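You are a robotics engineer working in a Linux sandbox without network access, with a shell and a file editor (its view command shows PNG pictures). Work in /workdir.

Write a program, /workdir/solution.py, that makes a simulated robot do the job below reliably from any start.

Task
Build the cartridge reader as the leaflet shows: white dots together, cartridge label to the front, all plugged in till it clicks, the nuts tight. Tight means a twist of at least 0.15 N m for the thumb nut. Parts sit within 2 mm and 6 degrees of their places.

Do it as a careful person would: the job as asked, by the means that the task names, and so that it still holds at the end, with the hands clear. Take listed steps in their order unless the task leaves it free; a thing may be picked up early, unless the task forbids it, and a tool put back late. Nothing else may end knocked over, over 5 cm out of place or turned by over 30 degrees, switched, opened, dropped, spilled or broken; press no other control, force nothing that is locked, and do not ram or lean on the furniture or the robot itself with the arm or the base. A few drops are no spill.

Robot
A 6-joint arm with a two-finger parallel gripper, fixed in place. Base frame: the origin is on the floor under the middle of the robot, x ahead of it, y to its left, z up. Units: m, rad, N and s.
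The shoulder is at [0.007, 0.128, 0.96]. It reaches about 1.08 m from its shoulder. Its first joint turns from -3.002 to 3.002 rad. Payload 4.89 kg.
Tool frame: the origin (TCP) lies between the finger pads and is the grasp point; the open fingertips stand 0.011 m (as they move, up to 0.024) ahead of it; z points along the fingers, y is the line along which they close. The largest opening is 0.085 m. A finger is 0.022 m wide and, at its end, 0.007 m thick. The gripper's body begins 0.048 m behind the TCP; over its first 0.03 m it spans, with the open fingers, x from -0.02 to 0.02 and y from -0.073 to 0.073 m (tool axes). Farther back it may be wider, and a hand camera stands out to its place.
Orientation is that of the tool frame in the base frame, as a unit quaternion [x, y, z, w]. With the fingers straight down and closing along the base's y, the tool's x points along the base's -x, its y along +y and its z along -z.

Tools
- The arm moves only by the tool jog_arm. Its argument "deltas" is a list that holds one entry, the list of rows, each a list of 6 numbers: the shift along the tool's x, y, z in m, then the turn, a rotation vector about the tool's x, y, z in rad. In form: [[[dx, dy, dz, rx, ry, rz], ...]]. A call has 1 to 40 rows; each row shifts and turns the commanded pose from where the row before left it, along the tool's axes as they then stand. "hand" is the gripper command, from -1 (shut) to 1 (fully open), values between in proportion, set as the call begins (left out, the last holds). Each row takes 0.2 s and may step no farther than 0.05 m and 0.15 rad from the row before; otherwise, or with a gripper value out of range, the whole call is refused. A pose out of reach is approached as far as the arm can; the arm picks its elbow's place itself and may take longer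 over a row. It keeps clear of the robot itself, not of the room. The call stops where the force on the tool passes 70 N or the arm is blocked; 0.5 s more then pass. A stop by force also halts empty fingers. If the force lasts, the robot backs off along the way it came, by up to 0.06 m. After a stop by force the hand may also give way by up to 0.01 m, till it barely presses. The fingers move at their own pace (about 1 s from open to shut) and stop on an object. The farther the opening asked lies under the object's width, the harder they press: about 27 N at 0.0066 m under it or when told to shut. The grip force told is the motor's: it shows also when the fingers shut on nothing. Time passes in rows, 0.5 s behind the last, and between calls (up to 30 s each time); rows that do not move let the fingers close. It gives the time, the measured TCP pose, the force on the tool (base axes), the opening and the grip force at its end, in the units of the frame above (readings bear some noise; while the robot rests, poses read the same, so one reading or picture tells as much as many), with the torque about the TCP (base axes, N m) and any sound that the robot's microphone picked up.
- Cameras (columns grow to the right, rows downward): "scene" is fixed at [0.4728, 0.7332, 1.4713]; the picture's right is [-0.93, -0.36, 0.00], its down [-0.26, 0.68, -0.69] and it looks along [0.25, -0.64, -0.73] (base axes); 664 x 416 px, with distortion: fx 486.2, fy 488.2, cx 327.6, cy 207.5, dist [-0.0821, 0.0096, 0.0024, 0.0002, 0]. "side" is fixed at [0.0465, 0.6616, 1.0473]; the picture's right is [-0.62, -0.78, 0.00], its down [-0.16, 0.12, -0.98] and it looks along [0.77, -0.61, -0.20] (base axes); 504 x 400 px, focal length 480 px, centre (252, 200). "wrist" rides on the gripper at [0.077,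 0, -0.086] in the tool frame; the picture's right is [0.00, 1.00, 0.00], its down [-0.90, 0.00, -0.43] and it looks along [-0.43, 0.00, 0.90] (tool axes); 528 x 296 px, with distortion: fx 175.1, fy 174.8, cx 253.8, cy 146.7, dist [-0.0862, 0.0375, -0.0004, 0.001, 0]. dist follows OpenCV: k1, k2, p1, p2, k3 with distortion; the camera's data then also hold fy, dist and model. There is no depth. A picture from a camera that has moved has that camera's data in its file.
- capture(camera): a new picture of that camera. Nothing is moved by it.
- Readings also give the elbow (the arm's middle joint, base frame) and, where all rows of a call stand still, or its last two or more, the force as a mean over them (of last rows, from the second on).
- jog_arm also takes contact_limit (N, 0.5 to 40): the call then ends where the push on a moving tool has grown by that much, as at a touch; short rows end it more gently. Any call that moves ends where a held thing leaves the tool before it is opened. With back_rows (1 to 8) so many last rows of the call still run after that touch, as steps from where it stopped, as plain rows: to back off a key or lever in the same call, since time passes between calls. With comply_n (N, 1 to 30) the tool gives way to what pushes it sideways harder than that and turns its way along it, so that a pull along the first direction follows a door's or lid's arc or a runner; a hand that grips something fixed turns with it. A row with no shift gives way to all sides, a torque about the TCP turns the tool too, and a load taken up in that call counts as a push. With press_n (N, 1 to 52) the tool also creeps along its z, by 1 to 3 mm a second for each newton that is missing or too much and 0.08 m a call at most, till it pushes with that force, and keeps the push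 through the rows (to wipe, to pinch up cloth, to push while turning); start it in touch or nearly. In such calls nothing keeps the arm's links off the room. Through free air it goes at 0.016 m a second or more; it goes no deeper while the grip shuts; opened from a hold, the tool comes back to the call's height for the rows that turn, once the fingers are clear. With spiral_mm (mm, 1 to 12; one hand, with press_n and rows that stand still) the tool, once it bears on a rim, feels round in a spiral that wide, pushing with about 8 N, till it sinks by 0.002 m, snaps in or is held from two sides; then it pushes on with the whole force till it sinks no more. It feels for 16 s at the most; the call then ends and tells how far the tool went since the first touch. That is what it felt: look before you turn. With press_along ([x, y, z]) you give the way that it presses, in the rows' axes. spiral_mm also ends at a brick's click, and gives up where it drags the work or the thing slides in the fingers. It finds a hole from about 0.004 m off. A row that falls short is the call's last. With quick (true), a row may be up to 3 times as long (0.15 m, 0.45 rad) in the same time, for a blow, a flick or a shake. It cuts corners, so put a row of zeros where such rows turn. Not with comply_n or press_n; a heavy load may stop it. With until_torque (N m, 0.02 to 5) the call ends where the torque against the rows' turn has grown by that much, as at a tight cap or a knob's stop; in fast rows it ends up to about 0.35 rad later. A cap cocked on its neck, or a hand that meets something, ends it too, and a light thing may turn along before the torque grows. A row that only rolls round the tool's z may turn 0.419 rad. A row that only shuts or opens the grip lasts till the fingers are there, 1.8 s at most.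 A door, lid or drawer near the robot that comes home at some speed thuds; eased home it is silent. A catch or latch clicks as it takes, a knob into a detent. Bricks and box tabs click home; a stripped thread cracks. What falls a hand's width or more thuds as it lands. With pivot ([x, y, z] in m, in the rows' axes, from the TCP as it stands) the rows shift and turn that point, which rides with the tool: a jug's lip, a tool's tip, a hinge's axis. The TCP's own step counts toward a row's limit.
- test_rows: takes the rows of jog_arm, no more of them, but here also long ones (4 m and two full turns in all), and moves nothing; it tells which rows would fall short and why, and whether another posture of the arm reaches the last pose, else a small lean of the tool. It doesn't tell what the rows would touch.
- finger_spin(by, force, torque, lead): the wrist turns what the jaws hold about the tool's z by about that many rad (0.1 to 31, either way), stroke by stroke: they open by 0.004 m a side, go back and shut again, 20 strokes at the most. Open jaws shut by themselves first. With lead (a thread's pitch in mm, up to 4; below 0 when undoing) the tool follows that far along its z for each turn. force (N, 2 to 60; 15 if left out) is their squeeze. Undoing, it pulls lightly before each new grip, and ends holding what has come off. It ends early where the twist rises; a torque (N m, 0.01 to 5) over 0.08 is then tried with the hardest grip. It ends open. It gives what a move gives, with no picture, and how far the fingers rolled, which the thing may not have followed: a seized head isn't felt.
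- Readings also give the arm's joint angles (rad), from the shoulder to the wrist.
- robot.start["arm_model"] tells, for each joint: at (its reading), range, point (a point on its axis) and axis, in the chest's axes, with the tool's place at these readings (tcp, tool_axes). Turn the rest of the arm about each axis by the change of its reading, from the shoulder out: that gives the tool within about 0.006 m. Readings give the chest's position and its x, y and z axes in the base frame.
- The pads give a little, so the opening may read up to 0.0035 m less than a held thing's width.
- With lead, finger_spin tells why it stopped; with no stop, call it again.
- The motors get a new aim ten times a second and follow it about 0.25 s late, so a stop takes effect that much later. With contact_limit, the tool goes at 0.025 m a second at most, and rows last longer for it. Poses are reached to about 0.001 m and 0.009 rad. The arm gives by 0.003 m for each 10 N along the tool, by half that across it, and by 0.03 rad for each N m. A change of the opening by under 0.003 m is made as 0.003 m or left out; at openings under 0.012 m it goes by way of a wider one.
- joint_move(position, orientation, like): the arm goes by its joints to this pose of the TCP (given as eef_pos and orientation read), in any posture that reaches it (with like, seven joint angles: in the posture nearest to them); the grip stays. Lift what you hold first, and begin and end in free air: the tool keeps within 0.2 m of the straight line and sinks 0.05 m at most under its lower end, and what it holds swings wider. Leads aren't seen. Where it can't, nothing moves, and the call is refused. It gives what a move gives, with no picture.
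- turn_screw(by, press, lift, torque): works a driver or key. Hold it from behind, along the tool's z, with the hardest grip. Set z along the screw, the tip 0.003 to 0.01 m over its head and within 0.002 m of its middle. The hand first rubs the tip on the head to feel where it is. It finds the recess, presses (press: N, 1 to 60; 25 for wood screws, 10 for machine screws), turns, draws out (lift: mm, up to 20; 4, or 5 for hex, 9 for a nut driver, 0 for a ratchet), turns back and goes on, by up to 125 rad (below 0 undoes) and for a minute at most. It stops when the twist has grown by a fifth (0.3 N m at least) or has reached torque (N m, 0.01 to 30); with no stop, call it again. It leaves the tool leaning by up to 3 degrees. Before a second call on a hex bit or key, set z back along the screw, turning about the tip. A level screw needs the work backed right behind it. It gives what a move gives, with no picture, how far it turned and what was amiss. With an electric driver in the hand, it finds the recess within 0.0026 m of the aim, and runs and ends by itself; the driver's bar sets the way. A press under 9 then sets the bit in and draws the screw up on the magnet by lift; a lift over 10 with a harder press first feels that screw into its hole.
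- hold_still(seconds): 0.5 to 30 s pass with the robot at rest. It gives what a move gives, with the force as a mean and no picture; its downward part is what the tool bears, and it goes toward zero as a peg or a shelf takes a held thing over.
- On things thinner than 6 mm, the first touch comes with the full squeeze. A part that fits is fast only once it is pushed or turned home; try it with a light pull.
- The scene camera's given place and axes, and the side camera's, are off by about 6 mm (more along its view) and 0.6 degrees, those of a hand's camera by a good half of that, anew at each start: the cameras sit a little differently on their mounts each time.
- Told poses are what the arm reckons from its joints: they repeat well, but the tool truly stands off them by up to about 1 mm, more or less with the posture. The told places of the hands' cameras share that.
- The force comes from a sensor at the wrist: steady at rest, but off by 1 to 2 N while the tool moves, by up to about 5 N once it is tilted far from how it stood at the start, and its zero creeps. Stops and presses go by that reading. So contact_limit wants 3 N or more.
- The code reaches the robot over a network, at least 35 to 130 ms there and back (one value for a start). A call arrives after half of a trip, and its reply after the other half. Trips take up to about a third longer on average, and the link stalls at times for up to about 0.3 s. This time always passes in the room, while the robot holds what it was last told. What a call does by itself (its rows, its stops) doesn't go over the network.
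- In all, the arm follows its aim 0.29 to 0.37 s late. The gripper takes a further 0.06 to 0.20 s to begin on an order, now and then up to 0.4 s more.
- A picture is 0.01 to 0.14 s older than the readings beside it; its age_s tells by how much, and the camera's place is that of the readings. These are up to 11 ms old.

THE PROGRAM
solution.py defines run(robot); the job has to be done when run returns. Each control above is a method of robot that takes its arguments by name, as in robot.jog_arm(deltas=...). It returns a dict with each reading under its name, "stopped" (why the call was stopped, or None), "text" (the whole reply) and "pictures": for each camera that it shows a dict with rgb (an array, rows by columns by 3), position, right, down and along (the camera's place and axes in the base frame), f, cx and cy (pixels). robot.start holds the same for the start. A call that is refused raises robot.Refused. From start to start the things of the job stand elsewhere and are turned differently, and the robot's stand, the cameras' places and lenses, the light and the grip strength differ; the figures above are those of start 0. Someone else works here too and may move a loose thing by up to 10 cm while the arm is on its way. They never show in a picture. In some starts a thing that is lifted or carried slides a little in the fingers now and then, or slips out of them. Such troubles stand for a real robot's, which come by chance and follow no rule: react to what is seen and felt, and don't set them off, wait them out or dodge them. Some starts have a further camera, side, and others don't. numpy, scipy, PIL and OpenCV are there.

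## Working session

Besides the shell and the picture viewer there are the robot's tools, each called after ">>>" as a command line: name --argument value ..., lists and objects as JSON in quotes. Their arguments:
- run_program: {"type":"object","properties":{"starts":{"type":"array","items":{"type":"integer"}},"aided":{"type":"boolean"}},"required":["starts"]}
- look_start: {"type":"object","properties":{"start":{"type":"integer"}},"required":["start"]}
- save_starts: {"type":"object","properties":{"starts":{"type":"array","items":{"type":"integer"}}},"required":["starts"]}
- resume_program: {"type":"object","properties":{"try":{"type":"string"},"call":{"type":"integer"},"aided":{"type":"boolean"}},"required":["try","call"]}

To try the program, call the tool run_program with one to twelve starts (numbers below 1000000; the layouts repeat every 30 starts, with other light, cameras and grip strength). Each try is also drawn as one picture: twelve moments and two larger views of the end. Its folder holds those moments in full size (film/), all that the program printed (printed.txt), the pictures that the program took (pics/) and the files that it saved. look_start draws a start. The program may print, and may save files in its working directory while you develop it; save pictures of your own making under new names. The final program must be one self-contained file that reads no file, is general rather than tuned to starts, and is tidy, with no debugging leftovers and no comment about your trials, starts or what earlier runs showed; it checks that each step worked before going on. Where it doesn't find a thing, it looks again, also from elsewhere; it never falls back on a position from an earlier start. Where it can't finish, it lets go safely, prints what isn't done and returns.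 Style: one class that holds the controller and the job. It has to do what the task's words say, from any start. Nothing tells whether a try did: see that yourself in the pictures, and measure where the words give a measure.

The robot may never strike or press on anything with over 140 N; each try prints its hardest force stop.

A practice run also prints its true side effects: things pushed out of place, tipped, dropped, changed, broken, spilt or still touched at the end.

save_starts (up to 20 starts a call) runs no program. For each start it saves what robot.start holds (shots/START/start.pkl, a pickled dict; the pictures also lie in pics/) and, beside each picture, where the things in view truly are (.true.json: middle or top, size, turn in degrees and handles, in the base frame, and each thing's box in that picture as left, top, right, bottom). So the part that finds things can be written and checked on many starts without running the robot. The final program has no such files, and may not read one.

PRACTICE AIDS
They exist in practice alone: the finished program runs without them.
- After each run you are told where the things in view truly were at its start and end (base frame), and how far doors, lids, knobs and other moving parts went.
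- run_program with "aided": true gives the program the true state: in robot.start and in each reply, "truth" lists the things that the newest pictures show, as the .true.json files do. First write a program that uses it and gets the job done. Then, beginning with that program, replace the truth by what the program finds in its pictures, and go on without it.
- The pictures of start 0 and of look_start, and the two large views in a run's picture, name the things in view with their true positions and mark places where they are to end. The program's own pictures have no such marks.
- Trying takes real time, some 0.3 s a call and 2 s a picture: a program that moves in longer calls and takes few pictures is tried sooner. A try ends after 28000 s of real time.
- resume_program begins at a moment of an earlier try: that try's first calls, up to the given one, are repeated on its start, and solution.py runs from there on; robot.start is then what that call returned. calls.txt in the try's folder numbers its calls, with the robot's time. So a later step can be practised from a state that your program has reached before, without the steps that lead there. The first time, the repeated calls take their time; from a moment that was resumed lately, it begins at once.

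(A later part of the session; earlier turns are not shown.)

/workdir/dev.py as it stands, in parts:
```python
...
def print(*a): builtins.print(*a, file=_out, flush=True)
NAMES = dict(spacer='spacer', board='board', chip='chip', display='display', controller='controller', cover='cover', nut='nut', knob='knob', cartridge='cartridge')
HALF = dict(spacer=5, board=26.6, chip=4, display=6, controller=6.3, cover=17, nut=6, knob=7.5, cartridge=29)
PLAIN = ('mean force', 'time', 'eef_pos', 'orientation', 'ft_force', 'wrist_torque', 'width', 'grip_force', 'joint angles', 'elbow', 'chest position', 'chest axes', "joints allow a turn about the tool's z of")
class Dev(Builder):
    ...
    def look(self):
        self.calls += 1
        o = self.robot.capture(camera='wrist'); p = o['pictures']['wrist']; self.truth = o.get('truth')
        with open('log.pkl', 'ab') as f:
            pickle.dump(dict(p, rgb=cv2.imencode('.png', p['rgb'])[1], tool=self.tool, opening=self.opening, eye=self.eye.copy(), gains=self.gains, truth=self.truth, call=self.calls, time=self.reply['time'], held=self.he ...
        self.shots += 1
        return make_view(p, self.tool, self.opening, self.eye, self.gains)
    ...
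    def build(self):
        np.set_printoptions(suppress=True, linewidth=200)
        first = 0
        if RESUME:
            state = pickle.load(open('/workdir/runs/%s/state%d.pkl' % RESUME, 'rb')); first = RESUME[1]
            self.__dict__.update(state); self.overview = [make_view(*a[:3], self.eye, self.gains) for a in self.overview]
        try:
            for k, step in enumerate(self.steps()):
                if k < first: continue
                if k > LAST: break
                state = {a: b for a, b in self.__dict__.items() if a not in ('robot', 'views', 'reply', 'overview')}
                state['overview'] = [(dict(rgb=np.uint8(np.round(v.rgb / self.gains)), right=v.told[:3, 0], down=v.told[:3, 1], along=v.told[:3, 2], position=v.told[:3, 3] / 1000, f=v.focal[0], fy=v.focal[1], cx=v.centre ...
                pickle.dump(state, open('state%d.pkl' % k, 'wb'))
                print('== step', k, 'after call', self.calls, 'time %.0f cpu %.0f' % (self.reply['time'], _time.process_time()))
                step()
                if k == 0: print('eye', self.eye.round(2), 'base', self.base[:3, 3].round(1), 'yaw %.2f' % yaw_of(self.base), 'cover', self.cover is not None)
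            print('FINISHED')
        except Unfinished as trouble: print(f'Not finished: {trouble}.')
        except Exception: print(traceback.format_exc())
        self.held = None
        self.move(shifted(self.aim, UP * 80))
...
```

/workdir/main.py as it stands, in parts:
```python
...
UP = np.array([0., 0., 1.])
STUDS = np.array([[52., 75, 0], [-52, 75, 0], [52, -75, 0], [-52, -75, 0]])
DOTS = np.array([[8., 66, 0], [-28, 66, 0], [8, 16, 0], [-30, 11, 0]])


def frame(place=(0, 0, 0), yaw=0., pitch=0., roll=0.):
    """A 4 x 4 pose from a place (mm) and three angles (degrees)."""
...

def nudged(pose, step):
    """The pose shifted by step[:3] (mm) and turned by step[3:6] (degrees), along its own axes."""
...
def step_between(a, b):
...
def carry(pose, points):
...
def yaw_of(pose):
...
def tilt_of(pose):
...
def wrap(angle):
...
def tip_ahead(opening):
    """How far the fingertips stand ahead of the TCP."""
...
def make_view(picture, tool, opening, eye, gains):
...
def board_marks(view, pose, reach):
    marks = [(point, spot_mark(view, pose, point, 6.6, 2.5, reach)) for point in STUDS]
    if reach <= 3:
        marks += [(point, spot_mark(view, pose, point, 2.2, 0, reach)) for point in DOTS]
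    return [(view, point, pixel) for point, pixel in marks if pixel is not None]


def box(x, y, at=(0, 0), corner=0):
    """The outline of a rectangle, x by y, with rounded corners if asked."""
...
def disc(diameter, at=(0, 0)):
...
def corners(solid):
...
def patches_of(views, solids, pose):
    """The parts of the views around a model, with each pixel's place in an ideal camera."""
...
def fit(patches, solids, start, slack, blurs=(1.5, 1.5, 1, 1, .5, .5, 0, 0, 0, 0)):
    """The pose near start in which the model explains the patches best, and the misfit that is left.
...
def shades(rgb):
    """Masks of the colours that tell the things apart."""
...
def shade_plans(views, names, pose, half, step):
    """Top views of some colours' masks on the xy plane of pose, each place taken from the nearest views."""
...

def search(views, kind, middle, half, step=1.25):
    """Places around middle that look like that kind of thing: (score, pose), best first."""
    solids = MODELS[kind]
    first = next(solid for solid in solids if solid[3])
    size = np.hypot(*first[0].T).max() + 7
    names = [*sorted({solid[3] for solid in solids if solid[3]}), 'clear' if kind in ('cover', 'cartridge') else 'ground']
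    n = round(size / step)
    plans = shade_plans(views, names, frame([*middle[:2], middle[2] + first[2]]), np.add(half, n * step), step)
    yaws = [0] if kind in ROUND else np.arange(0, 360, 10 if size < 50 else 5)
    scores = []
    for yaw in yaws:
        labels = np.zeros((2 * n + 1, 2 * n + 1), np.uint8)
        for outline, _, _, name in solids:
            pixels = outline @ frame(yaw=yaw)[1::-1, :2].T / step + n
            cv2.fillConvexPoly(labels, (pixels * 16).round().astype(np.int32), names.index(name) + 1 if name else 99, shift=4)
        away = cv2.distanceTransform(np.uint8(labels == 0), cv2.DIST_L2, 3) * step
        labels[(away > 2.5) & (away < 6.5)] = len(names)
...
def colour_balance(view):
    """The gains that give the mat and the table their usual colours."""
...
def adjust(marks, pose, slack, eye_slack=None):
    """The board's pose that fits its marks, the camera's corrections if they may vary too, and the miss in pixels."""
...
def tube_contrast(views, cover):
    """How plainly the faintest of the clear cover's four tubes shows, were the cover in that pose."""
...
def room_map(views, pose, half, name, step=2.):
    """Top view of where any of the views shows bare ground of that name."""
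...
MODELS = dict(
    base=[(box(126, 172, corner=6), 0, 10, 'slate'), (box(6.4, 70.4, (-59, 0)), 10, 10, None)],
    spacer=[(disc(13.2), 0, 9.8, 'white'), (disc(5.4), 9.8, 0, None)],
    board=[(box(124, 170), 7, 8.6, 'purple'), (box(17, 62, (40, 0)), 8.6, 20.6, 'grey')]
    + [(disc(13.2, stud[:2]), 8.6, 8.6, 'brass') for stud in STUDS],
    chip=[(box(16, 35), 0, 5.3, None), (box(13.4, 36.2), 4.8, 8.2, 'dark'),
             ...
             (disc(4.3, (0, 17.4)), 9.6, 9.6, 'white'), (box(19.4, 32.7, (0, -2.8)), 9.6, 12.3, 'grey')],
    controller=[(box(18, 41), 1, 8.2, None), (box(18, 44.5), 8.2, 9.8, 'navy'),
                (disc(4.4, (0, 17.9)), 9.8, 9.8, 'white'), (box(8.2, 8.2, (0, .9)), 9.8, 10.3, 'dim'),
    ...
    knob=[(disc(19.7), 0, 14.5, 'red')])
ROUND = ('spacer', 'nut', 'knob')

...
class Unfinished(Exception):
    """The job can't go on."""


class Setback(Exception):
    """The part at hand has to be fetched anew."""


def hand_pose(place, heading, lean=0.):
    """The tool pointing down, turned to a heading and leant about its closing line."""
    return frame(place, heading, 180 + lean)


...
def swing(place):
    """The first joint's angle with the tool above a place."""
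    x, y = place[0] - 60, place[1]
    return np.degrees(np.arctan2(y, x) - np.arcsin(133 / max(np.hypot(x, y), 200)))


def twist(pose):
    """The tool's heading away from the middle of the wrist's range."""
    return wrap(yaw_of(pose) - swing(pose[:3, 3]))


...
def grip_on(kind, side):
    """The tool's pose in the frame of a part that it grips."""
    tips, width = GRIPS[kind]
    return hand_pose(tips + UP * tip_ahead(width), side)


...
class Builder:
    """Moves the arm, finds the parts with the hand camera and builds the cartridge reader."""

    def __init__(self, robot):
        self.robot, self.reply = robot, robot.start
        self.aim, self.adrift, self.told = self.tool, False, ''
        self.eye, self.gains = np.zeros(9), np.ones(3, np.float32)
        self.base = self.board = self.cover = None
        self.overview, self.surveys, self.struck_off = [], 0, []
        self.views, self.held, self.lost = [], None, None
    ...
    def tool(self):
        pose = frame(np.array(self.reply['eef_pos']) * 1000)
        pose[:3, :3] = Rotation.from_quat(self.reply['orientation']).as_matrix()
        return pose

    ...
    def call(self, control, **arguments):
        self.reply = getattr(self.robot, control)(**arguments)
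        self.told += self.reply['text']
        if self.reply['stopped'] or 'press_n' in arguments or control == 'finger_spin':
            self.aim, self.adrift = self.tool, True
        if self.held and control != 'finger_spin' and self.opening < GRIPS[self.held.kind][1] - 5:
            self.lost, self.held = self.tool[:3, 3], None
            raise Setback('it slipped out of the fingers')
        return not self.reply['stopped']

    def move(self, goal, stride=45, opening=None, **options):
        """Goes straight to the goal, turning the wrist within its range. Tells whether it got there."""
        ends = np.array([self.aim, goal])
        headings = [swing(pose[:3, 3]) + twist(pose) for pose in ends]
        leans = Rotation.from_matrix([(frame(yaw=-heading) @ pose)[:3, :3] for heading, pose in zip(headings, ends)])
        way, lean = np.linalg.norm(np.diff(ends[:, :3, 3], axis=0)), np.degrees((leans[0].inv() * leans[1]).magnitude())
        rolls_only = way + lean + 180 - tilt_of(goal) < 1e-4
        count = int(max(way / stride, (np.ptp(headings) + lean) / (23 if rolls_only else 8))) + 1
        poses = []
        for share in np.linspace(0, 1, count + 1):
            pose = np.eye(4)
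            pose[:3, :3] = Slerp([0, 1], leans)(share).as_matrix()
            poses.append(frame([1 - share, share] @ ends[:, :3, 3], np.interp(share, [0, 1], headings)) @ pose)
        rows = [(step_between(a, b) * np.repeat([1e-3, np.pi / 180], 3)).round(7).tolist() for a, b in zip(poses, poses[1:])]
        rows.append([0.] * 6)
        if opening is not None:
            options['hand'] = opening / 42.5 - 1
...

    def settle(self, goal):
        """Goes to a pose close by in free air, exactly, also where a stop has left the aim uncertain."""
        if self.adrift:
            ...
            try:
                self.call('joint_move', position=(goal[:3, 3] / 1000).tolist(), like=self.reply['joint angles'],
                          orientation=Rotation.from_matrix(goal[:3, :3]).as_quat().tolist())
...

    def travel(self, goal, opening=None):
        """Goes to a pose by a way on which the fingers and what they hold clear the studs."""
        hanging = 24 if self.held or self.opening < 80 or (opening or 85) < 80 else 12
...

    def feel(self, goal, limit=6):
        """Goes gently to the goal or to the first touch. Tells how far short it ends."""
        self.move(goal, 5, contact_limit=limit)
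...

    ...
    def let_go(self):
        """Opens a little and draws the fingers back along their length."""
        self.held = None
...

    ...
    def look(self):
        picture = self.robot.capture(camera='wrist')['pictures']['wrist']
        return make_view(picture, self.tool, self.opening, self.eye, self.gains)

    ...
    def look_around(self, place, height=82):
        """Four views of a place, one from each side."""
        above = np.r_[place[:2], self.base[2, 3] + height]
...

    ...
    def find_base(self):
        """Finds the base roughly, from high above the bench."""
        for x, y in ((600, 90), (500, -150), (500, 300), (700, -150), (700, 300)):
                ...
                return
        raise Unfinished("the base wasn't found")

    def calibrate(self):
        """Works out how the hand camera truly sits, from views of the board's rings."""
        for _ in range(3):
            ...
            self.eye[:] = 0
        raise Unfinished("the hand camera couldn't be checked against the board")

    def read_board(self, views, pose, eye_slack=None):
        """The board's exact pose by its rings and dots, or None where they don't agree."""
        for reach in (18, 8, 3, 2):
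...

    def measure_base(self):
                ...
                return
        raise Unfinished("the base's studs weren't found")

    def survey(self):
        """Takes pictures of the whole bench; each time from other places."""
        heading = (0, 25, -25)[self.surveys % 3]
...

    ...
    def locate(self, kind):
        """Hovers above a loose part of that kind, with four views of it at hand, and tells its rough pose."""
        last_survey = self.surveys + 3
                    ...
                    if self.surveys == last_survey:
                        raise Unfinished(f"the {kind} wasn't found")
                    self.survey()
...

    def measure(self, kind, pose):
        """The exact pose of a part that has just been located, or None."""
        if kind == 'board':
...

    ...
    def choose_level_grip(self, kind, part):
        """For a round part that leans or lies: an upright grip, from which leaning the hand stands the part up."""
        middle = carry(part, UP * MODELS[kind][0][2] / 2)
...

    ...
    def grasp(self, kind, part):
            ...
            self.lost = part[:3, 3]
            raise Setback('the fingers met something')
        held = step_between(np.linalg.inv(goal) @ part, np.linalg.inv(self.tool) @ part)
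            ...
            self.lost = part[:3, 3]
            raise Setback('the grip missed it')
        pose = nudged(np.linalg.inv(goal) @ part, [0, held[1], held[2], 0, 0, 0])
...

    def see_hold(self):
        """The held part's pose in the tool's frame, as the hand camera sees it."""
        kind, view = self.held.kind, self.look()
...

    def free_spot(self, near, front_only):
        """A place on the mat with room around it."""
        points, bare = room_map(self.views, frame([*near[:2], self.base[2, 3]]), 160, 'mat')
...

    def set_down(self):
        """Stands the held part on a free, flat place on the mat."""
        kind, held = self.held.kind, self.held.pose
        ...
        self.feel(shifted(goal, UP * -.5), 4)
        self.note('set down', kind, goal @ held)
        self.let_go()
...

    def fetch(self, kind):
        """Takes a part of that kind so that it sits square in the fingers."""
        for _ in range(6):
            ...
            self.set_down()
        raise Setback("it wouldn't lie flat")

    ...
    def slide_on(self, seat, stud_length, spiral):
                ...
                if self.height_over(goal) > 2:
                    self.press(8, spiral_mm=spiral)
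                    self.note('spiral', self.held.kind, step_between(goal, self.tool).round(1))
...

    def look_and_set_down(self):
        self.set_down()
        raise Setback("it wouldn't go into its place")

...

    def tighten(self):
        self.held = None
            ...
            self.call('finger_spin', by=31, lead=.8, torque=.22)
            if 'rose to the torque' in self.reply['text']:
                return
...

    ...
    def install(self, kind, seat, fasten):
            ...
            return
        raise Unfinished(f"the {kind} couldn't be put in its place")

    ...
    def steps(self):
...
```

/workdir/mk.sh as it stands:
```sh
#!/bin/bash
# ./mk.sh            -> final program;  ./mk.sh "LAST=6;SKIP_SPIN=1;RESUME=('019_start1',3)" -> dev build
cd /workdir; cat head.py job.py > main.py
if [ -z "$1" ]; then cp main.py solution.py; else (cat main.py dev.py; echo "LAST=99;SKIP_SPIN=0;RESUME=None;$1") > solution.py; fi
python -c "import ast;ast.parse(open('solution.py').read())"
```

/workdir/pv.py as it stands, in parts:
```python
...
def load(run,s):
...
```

View /workdir/v/a.png

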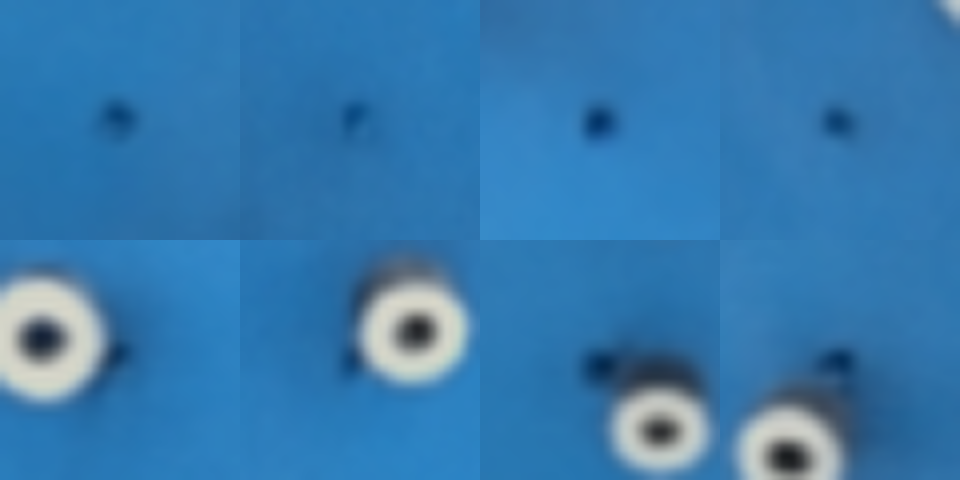

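```bash
cd /workdir && cp head.py head_v1.py && cp job.py job_v1.py && python - <<'EOF'
s=open('head.py').read()
s=s.replace("""DOTS = np.array([[8., 66, 0], [-28, 66, 0], [8, 16, 0], [-30, 11, 0]])
""","""RINGS = STUDS + UP * 8.6
DOTS = np.array([[8., 66, 8.6], [-28, 66, 8.6], [8, 16, 8.6], [-30, 11, 8.6]])
""")
s=s.replace("6.6, 2.5, reach)) for point in STUDS]","6.6, 2.5, reach)) for point in RINGS]")
s=s.replace('''def search(views, kind, middle, half, step=1.25):
    """Places around middle that look like that kind of thing: (score, pose), best first."""
    solids = MODELS[kind]
    first = next(solid for solid in solids if solid[3])
    size = np.hypot(*first[0].T).max() + 7
    names = [*sorted({solid[3] for solid in solids if solid[3]}), 'clear' if kind in ('cover', 'cartridge') else 'ground']
    n = round(size / step)
    plans = shade_plans(views, names, frame([*middle[:2], middle[2] + first[2]]), np.add(half, n * step), step)
''','''def search(views, kind, middle, half, on_ground=True):
    """Places around middle that look like that kind of thing: (score, pose), best first."""
    solids = [(*solid[:3], solid[3] if on_ground or solid[3] != 'clear' else None) for solid in MODELS[kind]]
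    first = next(solid for solid in solids if solid[3])
    size = np.hypot(*first[0].T).max() + 7
    step = 1.25 if size < 50 else 2.5
    around = first[3] if not on_ground else 'clear' if kind in ('cover', 'cartridge') else 'ground'
    names = [*sorted({solid[3] for solid in solids if solid[3]}), around]
    n = round(size / step)
    plans = shade_plans(views, names, frame([*middle[:2], middle[2] + first[2]]), np.add(half, n * step), step)
    if not on_ground:
        plans[-1] = 1 - plans[-1]
''')
s=s.replace("""ROUND = ('spacer', 'nut', 'knob')""","""# What else stands in the fingers' way: the mat with its pegs and ribs, studs, sockets, the shaft, the clear plate.
BULK = dict(
    mat=[(box(300, 640, (-10, 0)), -4, 0)] + [(box(3, 3, (-110, y)), 0, 5) for y in (-66, -22, 22, 66)]
    + [(box(90, 3, (65, y)), 0, 7) for y in (155, 275)],
    base=[(box(4, 4, stud[:2]), 10, 56) for stud in STUDS],
    board=[(box(17, 37, (x, 42)), 8.6, 12.6) for x in (8, -28)]
    + [(box(18, 42, (8, -10)), 8.6, 17), (box(26, 33, (-30, -10)), 8.6, 17), (box(6, 6, (-12, -50)), 8.6, 47)],
    cover=[(box(126, 172, (-40, 0)), 22, 24)])
ROUND = ('spacer', 'nut', 'knob')""")
open('head.py','w').write(s)
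EOF
cat > job.py <<'EOF'

# Each kind is gripped across its x, with the fingertips at tips. It shows with at least that score, goes that deep
# into its seat and takes that push to click.
Kind = namedtuple('Kind', 'tips width score depth push')
KINDS = dict(
    spacer=Kind((0, 0, 1.5), 12.5, .55, 46, 0), board=Kind((40, 0, 10.5), 16.5, .18, 36, 0),
    chip=Kind((0, 0, 4.5), 16, .45, 4, 24), display=Kind((0, 0, 5.5), 27, .2, 7, 24),
    controller=Kind((0, 0, 5.5), 18, .18, 7, 24), cover=Kind((0, 0, 26), 18.7, .28, 35, 0),
    nut=Kind((0, 0, 3), 20, .42, 10, 0), knob=Kind((0, 0, 5), 19.5, .5, 12, 20),
    cartridge=Kind((0, 0, 42), 9, .25, 32, 25))
# The leaflet's steps: each part's place in the frame of the base, whose x points to the back.
STEPS = [*(('spacer', (x, y, 10)) for x, y, _ in STUDS), ('board', (0, 0, 13.1)), ('chip', (8, 42, 22)),
         ('chip', (-28, 42, 22)), ('display', (-30, -10, 23.9)), ('controller', (8, -10, 23.9)), ('cover', (40, 0, 22)),
         *(('nut', (x, y, 46)) for x, y, _ in STUDS), ('knob', (-12, -50, 48.7)), ('cartridge', (40, 0, 25))]
BENCH = 744
REACH = 905


class Unfinished(Exception):
    """The job can't go on."""


class Setback(Exception):
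    """The part at hand has to be fetched anew."""


def hand_pose(place, heading, lean=0.):
    """The tool pointing down, turned to a heading and leant about its closing line."""
    return frame(place, heading, 180 + lean)


def shifted(pose, shift):
    return frame(shift) @ pose


def swing(place):
    """The first joint's angle with the tool above a place."""
    x, y = place[0] - 60, place[1]
    return np.degrees(np.arctan2(y, x) - np.arcsin(133 / max(np.hypot(x, y), 200)))


def twist(pose):
    """The tool's heading away from the middle of the wrist's range."""
    return wrap(yaw_of(pose) - swing(pose[:3, 3]))


def overreach(pose):
    wrist = carry(pose, [0, 0, -242])
    return np.hypot(wrist[0] - 60, wrist[1]) - REACH


def within_reach(pose, tip):
    """The tool's pose, leant outward about its fingertips where the arm wouldn't reach it."""
    tips = carry(pose, UP * tip)
    lean = nudged(frame(tips), np.r_[0, 0, 0, np.cross(tips, UP) / np.hypot(*tips[:2])]) @ frame(-tips)
    for _ in range(30):
        if overreach(pose) > 10:
            pose = lean @ pose
    return pose


def apart(a, b):
    return np.hypot(*(a[:2, 3] - b[:2, 3]))


def grip_on(kind, side):
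    """The tool's pose in the frame of a part that it grips."""
    return hand_pose(KINDS[kind].tips + UP * tip_ahead(KINDS[kind].width), side)


def level_grip(kind, part):
    """For a round part that leans or lies: an upright grip, from which leaning the hand stands the part up."""
    half = MODELS[kind][0][2] / 2
    middle, axis, tilt = carry(part, UP * half), part[:3, 2], tilt_of(part)
    heading = np.degrees(np.arctan2(-axis[1], -axis[0]))
    if abs(wrap(heading - swing(middle))) > (90 if tilt > 60 else 155):
        heading, tilt = heading + 180, -min(tilt, 180 - tilt)
        tilt = 180 + tilt if tilt < -60 else tilt
    part = frame(middle, heading, -tilt, 0) @ frame(UP * -half, -90)
    return part, hand_pose(middle + UP * 19, heading) @ frame((5 if tilt > 60 else 0, 0, 0))


def grips(kind, part):
    """The ways to grip a part: its pose, turned about its axis if it is round, and the tool's."""
    if kind not in ROUND:
        return [(part, part @ grip_on(kind, side)) for side in (90, -90)]
    if tilt_of(part) > 1:
        return [level_grip(kind, part)]
    parts = [frame(part[:3, 3], swing(part[:3, 3]) + turn) for turn in range(-180, 0, 15)]
    return [(part, part @ grip_on(kind, 90)) for part in parts]


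def finger_sweep(tool, width, opening):
    """Points on the underside of the room that the fingers and their links take while they close to a width."""
    tips = [(x, y, 0) for x in np.linspace(-11, 11, 9) for y in np.linspace(width / 2 + 1, opening / 2 + 7.5, 6)]
    links = [(x, opening / 2 + y, -z) for x in np.linspace(-18, 18, 9)
             for y, z in ((11, 18), (14, 36), (19, 38), (24, 39), (28, 40), (32, 48), (36, 55))]
    side = np.array(tips + links) + UP * tip_ahead(width)
    return carry(tool, np.r_[side, side * [1, -1, 1]])


def corner_model(stud, things):
    """What shows at a stud of the base once these things are in their places."""
    kinds = {kind for kind, place in things if kind == 'board' or np.allclose(place[:2], stud[:2])}
    if 'nut' in kinds:
        return [(outline, low + 46, high + 46) for outline, low, high, _ in MODELS['nut']]
    if 'board' in kinds:
        return [(disc(13.2), 21.7, 21.7), (disc(4), 21.7, 55)]
    if 'spacer' in kinds:
        return [(disc(13.2), 10, 19.8), (disc(4), 19.8, 55)]
    return [(disc(4), 10, 55)]


class Builder:
    """Moves the arm, finds the parts with the hand camera and builds the cartridge reader."""

    def __init__(self, robot):
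        self.robot, self.reply = robot, robot.start
        self.aim, self.adrift, self.told = self.tool, False, ''
        self.eye, self.gains = np.zeros(9), np.ones(3, np.float32)
        self.base = self.mat = None
        self.overview, self.surveys, self.struck_off, self.standing = [], 0, [], {}
        self.views, self.held, self.lost, self.bumps = [], None, None, []
        self.done = []

    # The arm

    @property
    def tool(self):
        pose = frame(np.array(self.reply['eef_pos']) * 1000)
        pose[:3, :3] = Rotation.from_quat(self.reply['orientation']).as_matrix()
        return pose

    @property
    def opening(self):
        return self.reply['width'] * 1000

    def call(self, control, **arguments):
        self.reply = getattr(self.robot, control)(**arguments)
        self.told += self.reply['text']
        if self.reply['stopped'] or 'press_n' in arguments or control == 'finger_spin':
            self.aim, self.adrift = self.tool, True
        if self.held and (self.opening < KINDS[self.held.kind].width - 5 or 'left the tool' in self.reply['text']):
            self.aim, self.adrift, self.lost = self.tool, True, (self.tool @ self.held.pose)[:3, 3]
            raise Setback('it slipped out of the fingers')
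        return not self.reply['stopped']

    def move(self, goal, stride=45, opening=None, **options):
        """Goes straight to the goal, turning the wrist within its range. Tells whether it got there."""
        ends = np.array([self.aim, goal])
        headings = [swing(pose[:3, 3]) + twist(pose) for pose in ends]
        leans = Rotation.from_matrix([(frame(yaw=-heading) @ pose)[:3, :3] for heading, pose in zip(headings, ends)])
        way, lean = np.linalg.norm(np.diff(ends[:, :3, 3], axis=0)), np.degrees((leans[0].inv() * leans[1]).magnitude())
        rolls_only = way + lean + 180 - tilt_of(goal) < 1e-4
        count = int(max(way / stride, (np.ptp(headings) + lean) / (23 if rolls_only else 8))) + 1
        poses = []
        for share in np.linspace(0, 1, count + 1):
            pose = np.eye(4)
            pose[:3, :3] = Slerp([0, 1], leans)(share).as_matrix()
            poses.append(frame([1 - share, share] @ ends[:, :3, 3], np.interp(share, [0, 1], headings)) @ pose)
        rows = [(step_between(a, b) * np.repeat([1e-3, np.pi / 180], 3)).round(7).tolist() for a, b in zip(poses, poses[1:])]
        rows.append([0.] * 6)
        if opening is not None:
            options['hand'] = opening / 42.5 - 1
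        self.aim = goal
        return all(self.call('jog_arm', deltas=[rows[k:k + 38]], **options) for k in range(0, len(rows), 38))

    def settle(self, goal):
        """Goes to a pose close by in free air, exactly, also where a stop has left the aim uncertain."""
        if self.adrift:
            self.move(goal)
            self.adrift = False
            try:
                self.call('joint_move', position=(goal[:3, 3] / 1000).tolist(), like=self.reply['joint angles'],
                          orientation=Rotation.from_matrix(goal[:3, :3]).as_quat().tolist())
            except self.robot.Refused:
                self.adrift = True
        elif np.abs(step_between(self.aim, goal)).max() > .01:
            self.move(goal)

    def travel(self, goal, opening=None):
        """Goes to a pose by a way on which the fingers and what they hold clear the studs."""
        hanging = 24 if self.opening < 80 or (opening or 85) < 80 else 12
        if self.held:
            hanging = max(hanging, self.held.pose[2, 3])
        level = (BENCH if self.base is None else self.base[2, 3]) + 70 + hanging
        if apart(self.aim, goal) > 3 or abs(wrap(yaw_of(goal) - yaw_of(self.aim))) > 5:
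            if self.aim[2, 3] < level - .1:
                self.move(shifted(self.aim, UP * (level - self.aim[2, 3])), 30)
            self.move(shifted(goal, UP * max(level - goal[2, 3], 0)), opening=opening)
        elif opening is not None:
            self.move(goal, opening=opening)
        self.settle(goal)

    def feel(self, goal, limit=6):
        """Goes gently to the goal or to the first touch. Tells how far short it ends."""
        self.move(goal, 5, contact_limit=limit)
        return np.linalg.norm(self.tool[:3, 3] - goal[:3, 3])

    def press(self, force, **options):
        self.call('jog_arm', deltas=[[[0.] * 6] * 6], press_n=force, **options)

    def set_opening(self, opening):
        self.call('jog_arm', deltas=[[[0.] * 6]], hand=min(opening, 85) / 42.5 - 1)

    def let_go(self):
        """Opens a little and draws the fingers back along their length."""
        if self.held:
            width, self.held = KINDS[self.held.kind].width, None
            if self.opening < width + 5 or self.reply['grip_force'] > 5:
                self.set_opening(max(self.opening, width) + 6.5)
            self.move(nudged(self.aim, [0, 0, -35, 0, 0, 0]), 12)

    # Seeing

    def look(self):
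        picture = self.robot.capture(camera='wrist')['pictures']['wrist']
        return make_view(picture, self.tool, self.opening, self.eye, self.gains)

    def look_from(self, pose):
        while overreach(pose) > 0:
            pose = shifted(pose, -5 * pose[:3, 3] * [1, 1, 0] / np.hypot(*pose[:2, 3]))
        self.travel(pose, None if self.opening > 80 else 85)
        return self.look()

    def look_around(self, place, height=82):
        """Four views of a place, one from each side."""
        above = np.r_[place[:2], self.base[2, 3] + height]
        turns = [-135, -45, 45, 135][::-1 if twist(self.aim) > 0 else 1]
        self.views = [self.look_from(hand_pose(above, swing(above) + turn)) for turn in turns]
        return self.views

    def has(self, kind):
        return any(name == kind for name, _ in self.done)

    def relief(self, points, least=0):
        """The height of the known things under points; only of those that are at least that wide."""
        things = [('mat', self.mat), ('base', self.base), *self.standing.items()]
        things += [(kind, self.base @ frame(place)) for kind, place in self.done]
        height = np.full(points.shape[:-1], self.mat[2, 3] - 4)
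        for kind, pose in things:
            local = carry(np.linalg.inv(pose), points)[..., :2]
            for outline, low, high, *_ in MODELS.get(kind, []) + BULK.get(kind, []):
                under = ((local > outline.min(0) - 1.2) & (local < outline.max(0) + 1.2)).all(-1)
                if np.ptp(outline, axis=0).min() >= least:
                    height = np.where(under, np.maximum(height, pose[2, 3] + max(low, high)), height)
        return height

    def find_base(self):
        """Finds the base roughly, from high above the bench."""
        for x, y in ((600, 90), (500, -150), (500, 300), (700, -150), (700, 300)):
            view = self.look_from(hand_pose([x, y, BENCH + 356], 0, -8))
            if min(view.shades['mat'].mean(), view.shades['table'].mean()) < .01:
                continue
            self.gains = self.gains * colour_balance(view)
            found = search([self.look()], 'base', np.array([x + 130., y, BENCH]), (280, 330))
            if found and found[0][0] > .65:
                self.base = frame(found[0][1][:3, 3], wrap(2 * yaw_of(found[0][1])) / 2)
                return
        raise Unfinished("the base wasn't found")

    def calibrate(self):
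        """Works out how the hand camera truly sits, from views of the board's rings."""
        for _ in range(3):
            rough = self.locate('board')[:3, 3]
            place, views = rough + UP * 9, list(self.views)
            for turn, angle, lean, height in ((-60, 40, -30, 107), (0, 10, 0, 150), (60, 40, -30, 107), (90, 15, 0, 87)):
                pose = hand_pose(place + UP * height, swing(place) + turn, lean)
                camera = carry(pose, [77, 0, -86]) - place
                back = frame(yaw=yaw_of(pose))[:3, 0] * camera[2] * np.tan(np.radians(angle))
                views.append(self.look_from(shifted(pose, -back - camera * [1, 1, 0])))
            for _, pose in search(views[:4], 'board', rough, (20, 20))[:1]:
                if self.read_board(views, pose, np.array([5, 5, 5, .5, .5, .5, 1, 1, 1])) is not None:
                    return
            self.eye[:] = 0
        raise Unfinished("the hand camera couldn't be checked against the board")

    def read_board(self, views, pose, eye_slack=None):
        """The board's exact pose by its rings and dots, or None where they don't agree."""
        for reach in (18, 8, 3, 2):
            marks = [mark for view in (views[:4] if reach > 8 else views) for mark in board_marks(view, pose, reach)]
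            if len(marks) < 6:
                return None
            pose, self.eye[:], miss = adjust(marks, pose, np.full(6, 10), eye_slack)
        return pose if miss < .5 and len(marks) >= 3 * len(views) else None

    def measure_base(self):
        """Finds the bare base exactly, with its yellow strip at the front."""
        solids = MODELS['base']
        for _ in range(3):
            views = self.look_around(self.base[:3, 3], 112)
            starts = [frame(pose[:3, 3], yaw_of(pose) + turn) for turn in (0, 180)
                      for _, pose in search(views, 'base', self.base[:3, 3], (40, 40))[:1]]
            strips = [shade_plans(views, ['brass'], pose @ frame((-59, 0, 10)), (8, 30), 1.).mean() for pose in starts]
            if max(strips, default=0) < .2:
                self.find_base()
                continue
            start = starts[np.argmax(strips)]
            self.base = fit(patches_of(views, solids, start), solids, start, (5, 5, 5, 0, 0, 3), (3, 2, 1, 1, .5, 0, 0)).pose
            if self.track_base([]):
                self.mat = self.base
                return
        raise Unfinished("the base's studs weren't found")

    def track_base(self, things):
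        """Follows the base, with these things on it, by its outline and then its corners. Tells whether they agree."""
        outline = [(box(124, 170), 20, 21.7)] if any(kind == 'board' for kind, _ in things) else MODELS['base']
        base = self.base
        for _ in range(2):
            base = fit(patches_of(self.views, outline, base), outline, base, (5, 5, 0, 0, 0, 3), (3, 2, 1, .5)).pose
        found = []
        for stud in STUDS:
            solids, start = corner_model(stud, things), base @ frame(stud)
            found.append(fit(patches_of(self.views, solids, start), solids, start, (2, 2, 0, 0, 0, 0)).pose[:3, 3])
        best = least_squares(lambda x: (carry(base @ frame((*x[:2], 0), x[2]), STUDS) - found).ravel(), np.zeros(3))
        base = base @ frame((*best.x[:2], 0), best.x[2])
        self.note('track', 'base', step_between(self.base, base)[[0, 1, 5]].round(2), best.x.round(2), np.abs(best.fun).max().round(2))
        self.base = base
        return np.abs(best.fun).max() < 1.2

    def survey(self):
        """Takes pictures of the whole bench; each time from other places."""
        heading = (0, 25, -25)[self.surveys % 3]
        stations = [(x, y * side) for x, side in ((-160, 1), (-10, -1)) for y in (280, 0, -280)]
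        camera = hand_pose(UP * 156, heading) @ frame((-77, 0, 0))
        self.overview = [self.look_from(self.base @ frame((x + 20 * (self.surveys % 2), y, 0)) @ camera) for x, y in stations]
        self.surveys, self.struck_off = self.surveys + 1, []
        self.standing = {}
        self.note_standing(self.overview, self.base[:3, 3], (220, 460))

    def note_standing(self, views, middle, half):
        """Keeps track of the tall loose parts, which the fingers have to stay clear of."""
        for kind in ('cover', 'cartridge'):
            if not self.has(kind):
                self.standing.update((kind, pose) for pose in self.sightings(views, kind, middle, half)[:1])

    def sightings(self, views, kind, middle, half):
        """Where the views show loose parts of a kind on the bench, the likeliest first."""
        found = [pose for score, pose in search(views, kind, np.r_[middle[:2], self.base[2, 3]], half) if score > KINDS[kind].score]
        if kind == 'cover':
            found = [(tube_contrast(views, pose), pose) for turn in (0, 180) for pose in (pose @ frame(yaw=turn) for pose in found)]
            return [pose for contrast, pose in sorted(found, key=lambda pair: -pair[0]) if contrast > 8]
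        if kind == 'spacer':
            return [pose for pose in found if self.relief(pose[:3, 3], 100) < self.mat[2, 3] + 1]
        return found

    def strays(self, kind):
        """Where the latest views show loose parts of a kind on top of the work."""
        top = self.relief(self.base[:3, 3], 100)
        return [pose for score, pose in search(self.views, kind, np.r_[self.base[:2, 3], top], (75, 95), False)
                if score > KINDS[kind].score and self.relief(pose[:3, 3], 100) == top
                and all(apart(pose, self.base @ frame(place)) > 9 for name, place in self.done if name == kind)]

    def locate(self, kind):
        """Hovers above a loose part of that kind, with four views of it at hand, and tells its rough pose."""
        last_survey = self.surveys + 3
        while True:
            if self.lost is not None:
                place, self.lost, strayed = self.lost, None, kind not in ('board', 'cover')
            else:
                places = [pose[:3, 3] for pose in self.sightings(self.overview, kind, carry(self.base, [-10, 0, 0]), (220, 460))
                          if all(apart(pose, other) > 8 for name, other in self.struck_off if name == kind)]
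                if not places:
                    if self.surveys == last_survey:
                        raise Unfinished(f"the {kind} wasn't found")
                    self.survey()
                    continue
                place, strayed = places[0], False
                self.struck_off += [(kind, frame(place))] * (self.mat is not None)
            for _ in range(3):
                self.look_around(place)
                found = strayed and self.strays(kind) or self.sightings(self.views, kind, place, (120, 120))
                if not found:
                    break
                pose = min(found, key=lambda pose: apart(pose, frame(place)))
                if apart(pose, frame(place)) < 20:
                    self.struck_off += [(kind, pose)] * (self.mat is not None)
                    return pose
                place = pose[:3, 3]
            self.struck_off.append((kind, frame(place)))

    def measure(self, kind, pose):
        """The exact pose of a part that has just been located, or None."""
        if kind == 'board':
            return self.read_board(self.views, pose)
        solids, turn = MODELS[kind], 0 if kind in ROUND else 6
        pose = frame([*pose[:2, 3], self.relief(pose[:3, 3], 100)], yaw_of(pose))
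        patches = patches_of(self.views, solids, pose)
        starts = [pose]
        if kind == 'spacer':
            starts += [pose @ frame(UP * 9, yaw, 25) @ frame(UP * -9) for yaw in range(0, 360, 90)]
            starts += [pose @ frame(UP * 6.5, yaw, 90) @ frame(UP * -5) for yaw in range(0, 180, 45)]
        elif pose[2, 3] > self.mat[2, 3] + 1:
            starts += [pose @ frame(UP * rise) for rise in (4, 8, 12)]
        free = min((fit(patches, solids, start, (3, 3, 3, 15, 15, turn)) for start in starts), key=lambda result: result.misfit)
        self.note('free', kind, free.pose)
        if tilt_of(free.pose) > 7:
            return free.pose
        top = UP * solids[-1][1]
        flat = frame(carry(free.pose, top) - top, yaw_of(free.pose))
        return fit(patches, solids, flat, (3, 3, 1, 0, 0, turn), (.5, 0, 0, 0)).pose

    def inspect(self, kind, place):
        """Looks at the work and follows the base. Tells the part's pose if it is at its place or just over it."""
        seat = self.base @ frame(place)
        self.look_around(self.base[:3, 3], 112)
        found = max((pair for rise in (0, 5) for pair in search(self.views, kind, seat[:3, 3] + UP * rise, (8, 8), False)),
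                    key=lambda pair: pair[0], default=(0, seat))
        there = found[0] > KINDS[kind].score * .8
        self.note('score', kind, round(found[0], 2))
        self.track_base(self.done + [(kind, place)] * there)
        if not there:
            return None
        seat, solids = self.base @ frame(place), MODELS[kind]
        if kind == 'spacer':
            solids = [solids[0], (disc(4), 9.8, 45)]
        start = frame(found[1][:3, 3], yaw_of(seat if kind in ROUND or kind == 'cover' else found[1]))
        pose = fit(patches_of(self.views, solids, start), solids, start, (3, 3, 3, 0, 0, 0 if kind in ROUND else 5)).pose
        off = step_between(seat, pose)
        self.note('sits', kind, pose, off[[0, 1, 2, 5]].round(1))
        return pose if np.hypot(*off[:2]) < 2 and abs(off[5]) < 6 else None

    def note(self, *what):
        pass

    # Handling

    def choose_grip(self, kind, part):
        """The grip for which the fingers have most room: the part's pose, the tool's, and whether it is a square one."""
        width = KINDS[kind].width
        points, bare = room_map(self.views, frame(part[:3, 3]), 50, 'ground')
        own = np.abs(carry(np.linalg.inv(part), points)[..., :2]) < np.abs(corners(MODELS[kind][0])[:, :2]).max(0) + 5
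        clutter = points[(cv2.morphologyEx(bare, cv2.MORPH_CLOSE, np.ones((3, 3), np.uint8)) == 0) & ~own.all(-1)]
        options = []
        for pose, square in grips(kind, part):
            for offset in (0, 4, -4, 8, -8):
                tool = within_reach(square @ frame((offset, 0, 0)), tip_ahead(width))
                sweep = finger_sweep(tool, width, width + 10)
                rise = max(0, (self.relief(sweep) + 1.2 - sweep[:, 2]).max())
                low = sweep[sweep[:, 2] < sweep[:, 2].min() + 10]
                gap = np.linalg.norm(low[:, None, :2] - clutter[:, :2], axis=-1).min(initial=6)
                bumped = sum(apart(tool, bump) < 3 and abs(wrap(2 * (yaw_of(tool) - yaw_of(bump)))) < 50 for bump in self.bumps)
                cost = rise + (offset != 0) * 2 + abs(offset) / 10 - gap / 2 + bumped * 4 + abs(twist(tool)) / 100
                options.append((cost, pose, shifted(tool, UP * rise), offset == 0 and rise < 1.5))
        return min(options, key=lambda option: option[0])[1:]

    def still_there(self, kind, part):
        view = self.look()
        if kind == 'board':
            return len(board_marks(view, part, 3)) >= 2
        found = search([view], kind, carry(part, UP * 5) - UP * 5, (5, 5), False)
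        self.note('still', kind, round(found[0][0], 2) if found else 0)
        return bool(found) and found[0][0] > KINDS[kind].score / 2

    def grasp(self, kind, part):
        """Closes the fingers on a part that has just been measured. Tells whether the grip is a square one."""
        width = KINDS[kind].width
        part, goal, square = self.choose_grip(kind, part)
        clear = max(self.base[2, 3] + 94 - goal[2, 3], 30)
        self.travel(nudged(goal, [0, 0, -clear, 0, 0, 0]), width + 10)
        self.lost = part[:3, 3]
        if not self.still_there(kind, part) and not any(apart(goal, bump) < 3 for bump in self.bumps):
            self.bumps.append(goal)
            raise Setback("it isn't where it was")
        if self.feel(goal) > 3:
            self.bumps.append(goal)
            self.move(nudged(self.aim, [0, 0, -20, 0, 0, 0]))
            raise Setback('the fingers met something')
        reached = step_between(np.linalg.inv(goal) @ part, np.linalg.inv(self.tool) @ part)
        self.set_opening(0)
        self.note('gripped', kind, part, square, round(self.opening, 1), step_between(part @ grip_on(kind, 90), goal).round(0))
        self.held = SimpleNamespace(kind=kind, home=self.aim, pose=nudged(np.linalg.inv(goal) @ part, [0, *reached[1:3], 0, 0, 0]))
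        if abs(self.opening - width) > 3:
            self.bumps.append(goal)
            raise Setback('the grip missed it')
        self.lost = None
        self.held.first = self.see_hold()
        return square

    def see_hold(self):
        """The held part's pose in the tool's frame, as the hand camera sees it."""
        kind, view = self.held.kind, self.look()
        pose = view.tool @ self.held.pose
        if kind == 'board':
            for reach in (12, 3, 2):
                marks = board_marks(view, pose, reach)
                if len(marks) >= 2:
                    pose = adjust(marks, pose, np.array([.5, 3, 2, 5, 1, 1]))[0]
        else:
            solids = MODELS[kind]
            pose = fit(patches_of([view], solids, pose), solids, pose, (0, 2, 0, 0, 0, 0)).pose
        self.note('hold', kind, pose)
        return np.linalg.inv(view.tool) @ pose

    def free_spot(self, near, front_only):
        """A place on the mat with room around it."""
        points, bare = room_map(self.views, frame([*near[:2], self.mat[2, 3]]), 180, 'mat')
        bare[np.abs(self.relief(points) - self.mat[2, 3]) > 1] = 0
        room = cv2.distanceTransform(np.pad(bare, 1), cv2.DIST_L2, 5)[1:-1, 1:-1] * 2
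        worth = np.minimum(room, 36) - np.linalg.norm(points - near, axis=-1) / 25
        if front_only:
            worth -= np.maximum(carry(np.linalg.inv(self.mat), points)[..., 0] + 125, 0) / 2
        return points[np.unravel_index(worth.argmax(), worth.shape)]

    def put_down(self, goal):
        self.travel(shifted(goal, UP * 12))
        self.feel(shifted(goal, UP * -.5), 4)
        self.note('set down', self.held.kind, goal @ self.held.pose)
        self.lost = (goal @ self.held.pose)[:3, 3]
        self.let_go()

    def relocate(self):
        """Stands the held part on a free, flat place on the mat."""
        kind, held = self.held.kind, self.held.pose
        lean = np.degrees(np.arctan2(held[0, 2], -held[2, 2]))
        steep = kind in ROUND and lean > 40
        spot = self.free_spot(self.tool[:3, 3], steep)
        if kind in ROUND:
            heading = swing(spot) + (150 if swing(spot) > 0 else -150) * steep
            goal = hand_pose(spot, heading, np.clip(lean, -15, 55 if steep else 15))
        else:
            goal = frame(spot, yaw_of(self.aim @ held)) @ np.linalg.inv(held)
        outline = carry(goal @ held, np.concatenate([corners(solid) for solid in MODELS[kind]] + [np.zeros((1, 3))]))
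        lowest = np.r_[outline, finger_sweep(goal, self.opening, self.opening)][:, 2].min()
        self.put_down(shifted(goal, spot - [*(goal @ held)[:2, 3], lowest]))

    def fetch(self, kind):
        """Takes a part of that kind so that it sits square in the fingers."""
        self.standing.pop(kind, None)
        for _ in range(6):
            rough = self.locate(kind)
            self.standing.pop(kind, None)
            part = self.measure(kind, rough)
            if part is None:
                self.lost = rough[:3, 3]
                continue
            self.note('found', kind, part)
            if kind != 'cartridge':
                self.standing.update(('cartridge', pose) for pose in self.sightings(self.views, 'cartridge', part[:3, 3], (90, 90))[:1])
            square = self.grasp(kind, part)
            self.move(shifted(self.aim, UP * 15), 8)
            if kind in ('board', 'cover', 'cartridge') or square and tilt_of(part) < 1 and part[2, 3] < self.mat[2, 3] + 3:
                return
            self.relocate()
        raise Setback("it wouldn't lie flat")

    def bring(self, seat):
        """Holds the part just over its seat's mouth. Tells the tool's pose with the part seated."""
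        kind = self.held.kind
        if kind in ROUND:
            seat = frame(seat[:3, 3], yaw_of(self.aim @ self.held.pose) - twist(self.aim))
        goal = seat @ np.linalg.inv(self.held.pose)
        if kind in ('board', 'cover') and apart(self.aim, goal) > 20:
            self.travel(frame(self.base[:3, 3] + UP * (75 + self.held.pose[2, 3])) @ shifted(self.aim, -self.aim[:3, 3]))
        self.travel(shifted(goal, UP * (KINDS[kind].depth + 9)))
        seen = self.see_hold()
        self.note('slide', kind, step_between(self.held.first, seen).round(1), step_between(self.held.pose, seen).round(1))
        if kind == 'board':
            self.held.pose = seen
        goal = seat @ np.linalg.inv(self.held.pose)
        self.settle(shifted(goal, UP * (KINDS[kind].depth + 5)))
        return goal

    def height_over(self, goal):
        return self.tool[2, 3] - goal[2, 3]

    def slide_on(self, goal):
        """Lowers the held part over its stud or studs. Tells whether it is down, or for a nut, down to the thread."""
        kind = self.held.kind
        self.feel(shifted(goal, UP * -1), 4)
        self.note('touch', kind, self.height_over(goal))
        for _ in range(2):
            if self.height_over(goal) > 7:
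                self.press(8, spiral_mm=4 if kind in ROUND else 3)
                self.note('spiral', kind, step_between(goal, self.tool).round(1))
        return self.height_over(goal) < (8.5 if kind == 'nut' else 7)

    def plug_in(self, goal, searching):
        """Pushes the held part into its seat. Tells whether it clicked."""
        kind, self.told = self.held.kind, ''
        self.feel(goal, 4)
        self.note('touch', kind, step_between(goal, self.tool).round(1))
        self.press(KINDS[kind].push, **({'spiral_mm': 3} if searching else {}))
        self.note('pressed', kind, step_between(goal, self.tool).round(1))
        return 'snap' in self.told

    def insert(self, seat):
        """Puts the held part into its seat, or back where it came from."""
        kind = KINDS[self.held.kind]
        for attempt in range(3):
            goal = self.bring(seat)
            if self.plug_in(goal, attempt > 0) if kind.push else self.slide_on(goal):
                return
            self.move(shifted(self.aim, UP * (kind.depth + 9 - self.height_over(goal))), 5)
        self.put_down(self.held.home)
        raise Setback("it wouldn't go into its place")

    def tighten(self):
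        held, self.held = self.held, None
        for _ in range(6):
            self.call('finger_spin', by=31, lead=.8, torque=.22)
            if 'rose to the torque' in self.reply['text']:
                self.held = held
                return
        self.held = held
        raise Setback("it didn't come tight")

    # The job

    def install(self, kind, place):
        """Puts a part of that kind in its place, makes it fast and checks it."""
        resting, self.lost, self.bumps = None, None, []
        for _ in range(8):
            fast = False
            try:
                if resting is None:
                    self.fetch(kind)
                    self.insert(self.base @ frame(place))
                else:
                    self.grasp(kind, resting)
                    if KINDS[kind].push:
                        self.press(KINDS[kind].push)
                if kind == 'nut':
                    self.tighten()
                fast = True
            except Setback as setback:
                print(f'Another try at the {kind}: {setback}.')
            self.let_go()
            resting = self.inspect(kind, place)
            if self.accept(kind, place, resting, fast):
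                self.done.append((kind, place))
                self.note('done', kind, self.base @ frame(place))
                return
            if self.lost is None:
                self.lost = carry(self.base, place)
        raise Unfinished(f"the {kind} couldn't be put in its place")

    def accept(self, kind, place, resting, fast):
        if resting is None or abs(resting[2, 3] - self.base[2, 3] - place[2]) > 2:
            return False
        return fast or kind in ('spacer', 'board', 'cover')

    def prepare(self):
        self.find_base()
        self.survey()
        self.calibrate()
        self.measure_base()

    def build(self):
        try:
            self.prepare()
            for kind, place in STEPS:
                self.install(kind, place)
        except Unfinished as trouble:
            print(f'Stopped: {trouble}. Not in place:', ', '.join(kind for kind, _ in STEPS[len(self.done):]))
        self.move(shifted(self.aim, UP * 80))


def run(robot):
    Builder(robot).build()
EOF
sed -i '1s/.*/from collections import namedtuple\nfrom types import SimpleNamespace/' head.py
python - <<'EOF'
s=open('/workdir/dev.py').read()
s=s.replace("for k, step in enumerate(self.steps()):","for k, step in enumerate([self.prepare] + [lambda a=a: self.install(*a) for a in STEPS]):")
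s=s.replace("'cover', self.cover is not None)","list(self.standing))")
s=s.replace("""    def tighten(self):""","""    def accept(self, kind, place, resting, fast):
        ok = super().accept(kind, place, resting, fast)
        T = [t for t in self.truth or [] if NAMES[kind] in t['name']]
        if not ok:
            print('   NOT ACCEPTED fast', fast, [(carry(np.linalg.inv(self.base), np.array(t['centre']) * 1000).round(0), t['yaw'], t['tilt']) for t in T])
        return ok or LENIENT and fast
    def tighten(self):""")
s=s.replace("held=self.held and (self.held.kind, self.held.pose), base=self.base)","held=self.held and (self.held.kind, self.held.pose), base=self.base, done=list(self.done))")
open('/workdir/dev.py','w').write(s)
EOF
sed -i 's/LAST=99;/LAST=99;LENIENT=0;/' mk.sh; ./mk.sh "LENIENT=1;SKIP_SPIN=1"; python -m pyflakes main.py 2>&1 | head
```

```text
python3.13: No module named pyflakes
```

```bash
cd /workdir && python - <<'EOF'
s=open('job.py').read()
s=s.replace('''        self.standing = {}
        self.note_standing(self.overview, self.base[:3, 3], (220, 460))

    def note_standing(self, views, middle, half):
        """Keeps track of the tall loose parts, which the fingers have to stay clear of."""
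        for kind in ('cover', 'cartridge'):
            if not self.has(kind):
                self.standing.update((kind, pose) for pose in self.sightings(views, kind, middle, half)[:1])
''','''        self.list_standing()

    def list_standing(self):
        """Notes the tall loose parts, which the fingers have to stay clear of."""
        self.standing = {kind: pose for kind in ('cover', 'cartridge') if not self.has(kind)
                         for pose in self.sightings(self.overview, kind, self.base[:3, 3], (220, 460))[:1]}
''')
s=s.replace('''        self.measure_base()

    def build''','''        self.measure_base()
        self.list_standing()

    def build''')
s=s.replace('''        self.standing.pop(kind, None)
        for _ in range(6):
            rough''','''        for _ in range(6):
            rough''')
s=s.replace('''                        self.press(KINDS[kind].push)
                if kind''','''                        self.press(KINDS[kind].push)
                    elif kind != 'nut':
                        self.insert(self.base @ frame(place))
                if kind''')
open('job.py','w').write(s)
EOF
./mk.sh "LENIENT=1"
export OPENBLAS_NUM_THREADS=1; cat > t12.py <<'EOF'
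from pv import *
import time
np.set_printoptions(suppress=True,precision=2)
class R: start=dict(eef_pos=[.4,0,1],orientation=[0,1,0,0],width=.085)
B=Builder(R); B.note=lambda *a:print(*a)
for s,idx in ((6,None),(3,None)):
    L=load('020',s); eye=L[-1]['eye']; B.base=B.mat=L[25]['base']; B.eye=eye
    B.overview=[view(p,eye) for p in L[2:8]]; B.list_standing(); print(list(B.standing))
    B.views=[view(p,eye) for p in L[16:20]]; t=time.time(); print(B.track_base([]),time.time()-t)
    i=20
    while i<len(L)-4:
        if all(p['held'] is None and np.allclose(p['tool'][:2,3],L[i]['tool'][:2,3],atol=2) and p['opening']>80 for p in L[i:i+4]):
            B.views=[view(p,eye) for p in L[i:i+4]]
            f=B.sightings(B.views,'spacer',L[i]['tool'][:3,3],(20,20))
            if f:
                B.note=lambda *a:0; part=B.measure('spacer',f[0]); t=time.time(); p,tool,sq=B.choose_grip('spacer',part)
                print(i,step_between(B.base,part)[:3],'tilt %.0f'%tilt_of(part),'head %.0f'%yaw_of(tool),step_between(p@grip_on('spacer',90),tool)[:3],sq,'%.2f'%(time.time()-t),B.strays('spacer'))
            i+=4
        else: i+=1
    B.note=lambda *a:print(*a)
EOF
python t12.py
```

```text
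['cover', 'cartridge']
track base [-0. -0. -0.] [ 0.38 -0.2   0.02] 0.11
True 0.5634756088256836
20 [ 59.25 163.88   0.4 ] tilt 0 head 84 [-8.  0.  0.] False 0.15 []
25 [ 60.6  162.52   0.38] tilt 0 head 9 [ 0.    0.   -6.32] False 0.15 []
30 [ 61.04 162.64   0.28] tilt 0 head 9 [ 0.   -0.   -6.42] False 0.15 []
35 [ 61.69 162.75   0.51] tilt 0 head 9 [ 0.    0.   -6.19] False 0.16 [array([[  1.  ,   0.  ,   0.  , 770.73],
       [  0.  ,   1.  ,   0.  , 145.1 ],
       [  0.  ,   0.  ,   1.  , 753.06],
       [  0.  ,   0.  ,   0.  ,   1.  ]])]
40 [ 62.12 162.62   0.3 ] tilt 0 head 9 [ 0.  -0.  -6.4] False 0.17 []
45 [ 62.63 162.83   0.5 ] tilt 0 head 84 [-8.  0.  0.] False 0.17 []
['cover', 'cartridge']
track base [ 0. -0. -0.] [ 0.08 -0.08 -0.04] 0.13
True 0.5240764617919922
20 [-115.21  -46.7     0.36] tilt 0 head -42 [0. 0. 0.] True 0.07 []
25 [-115.03  -46.71    0.37] tilt 0 head -42 [0. 0. 0.] True 0.07 []
30 [-115.07  -46.6     0.29] tilt 0 head -42 [-0. -0.  0.] True 0.07 []
35 [-115.02  -46.69    0.32] tilt 0 head -42 [0. 0. 0.] True 0.08 []
40 [-115.07  -46.73    0.34] tilt 0 head -42 [0. 0. 0.] True 0.07 []
45 [-114.99  -46.85    0.31] tilt 0 head -42 [0. 0. 0.] True 0.07 []
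```

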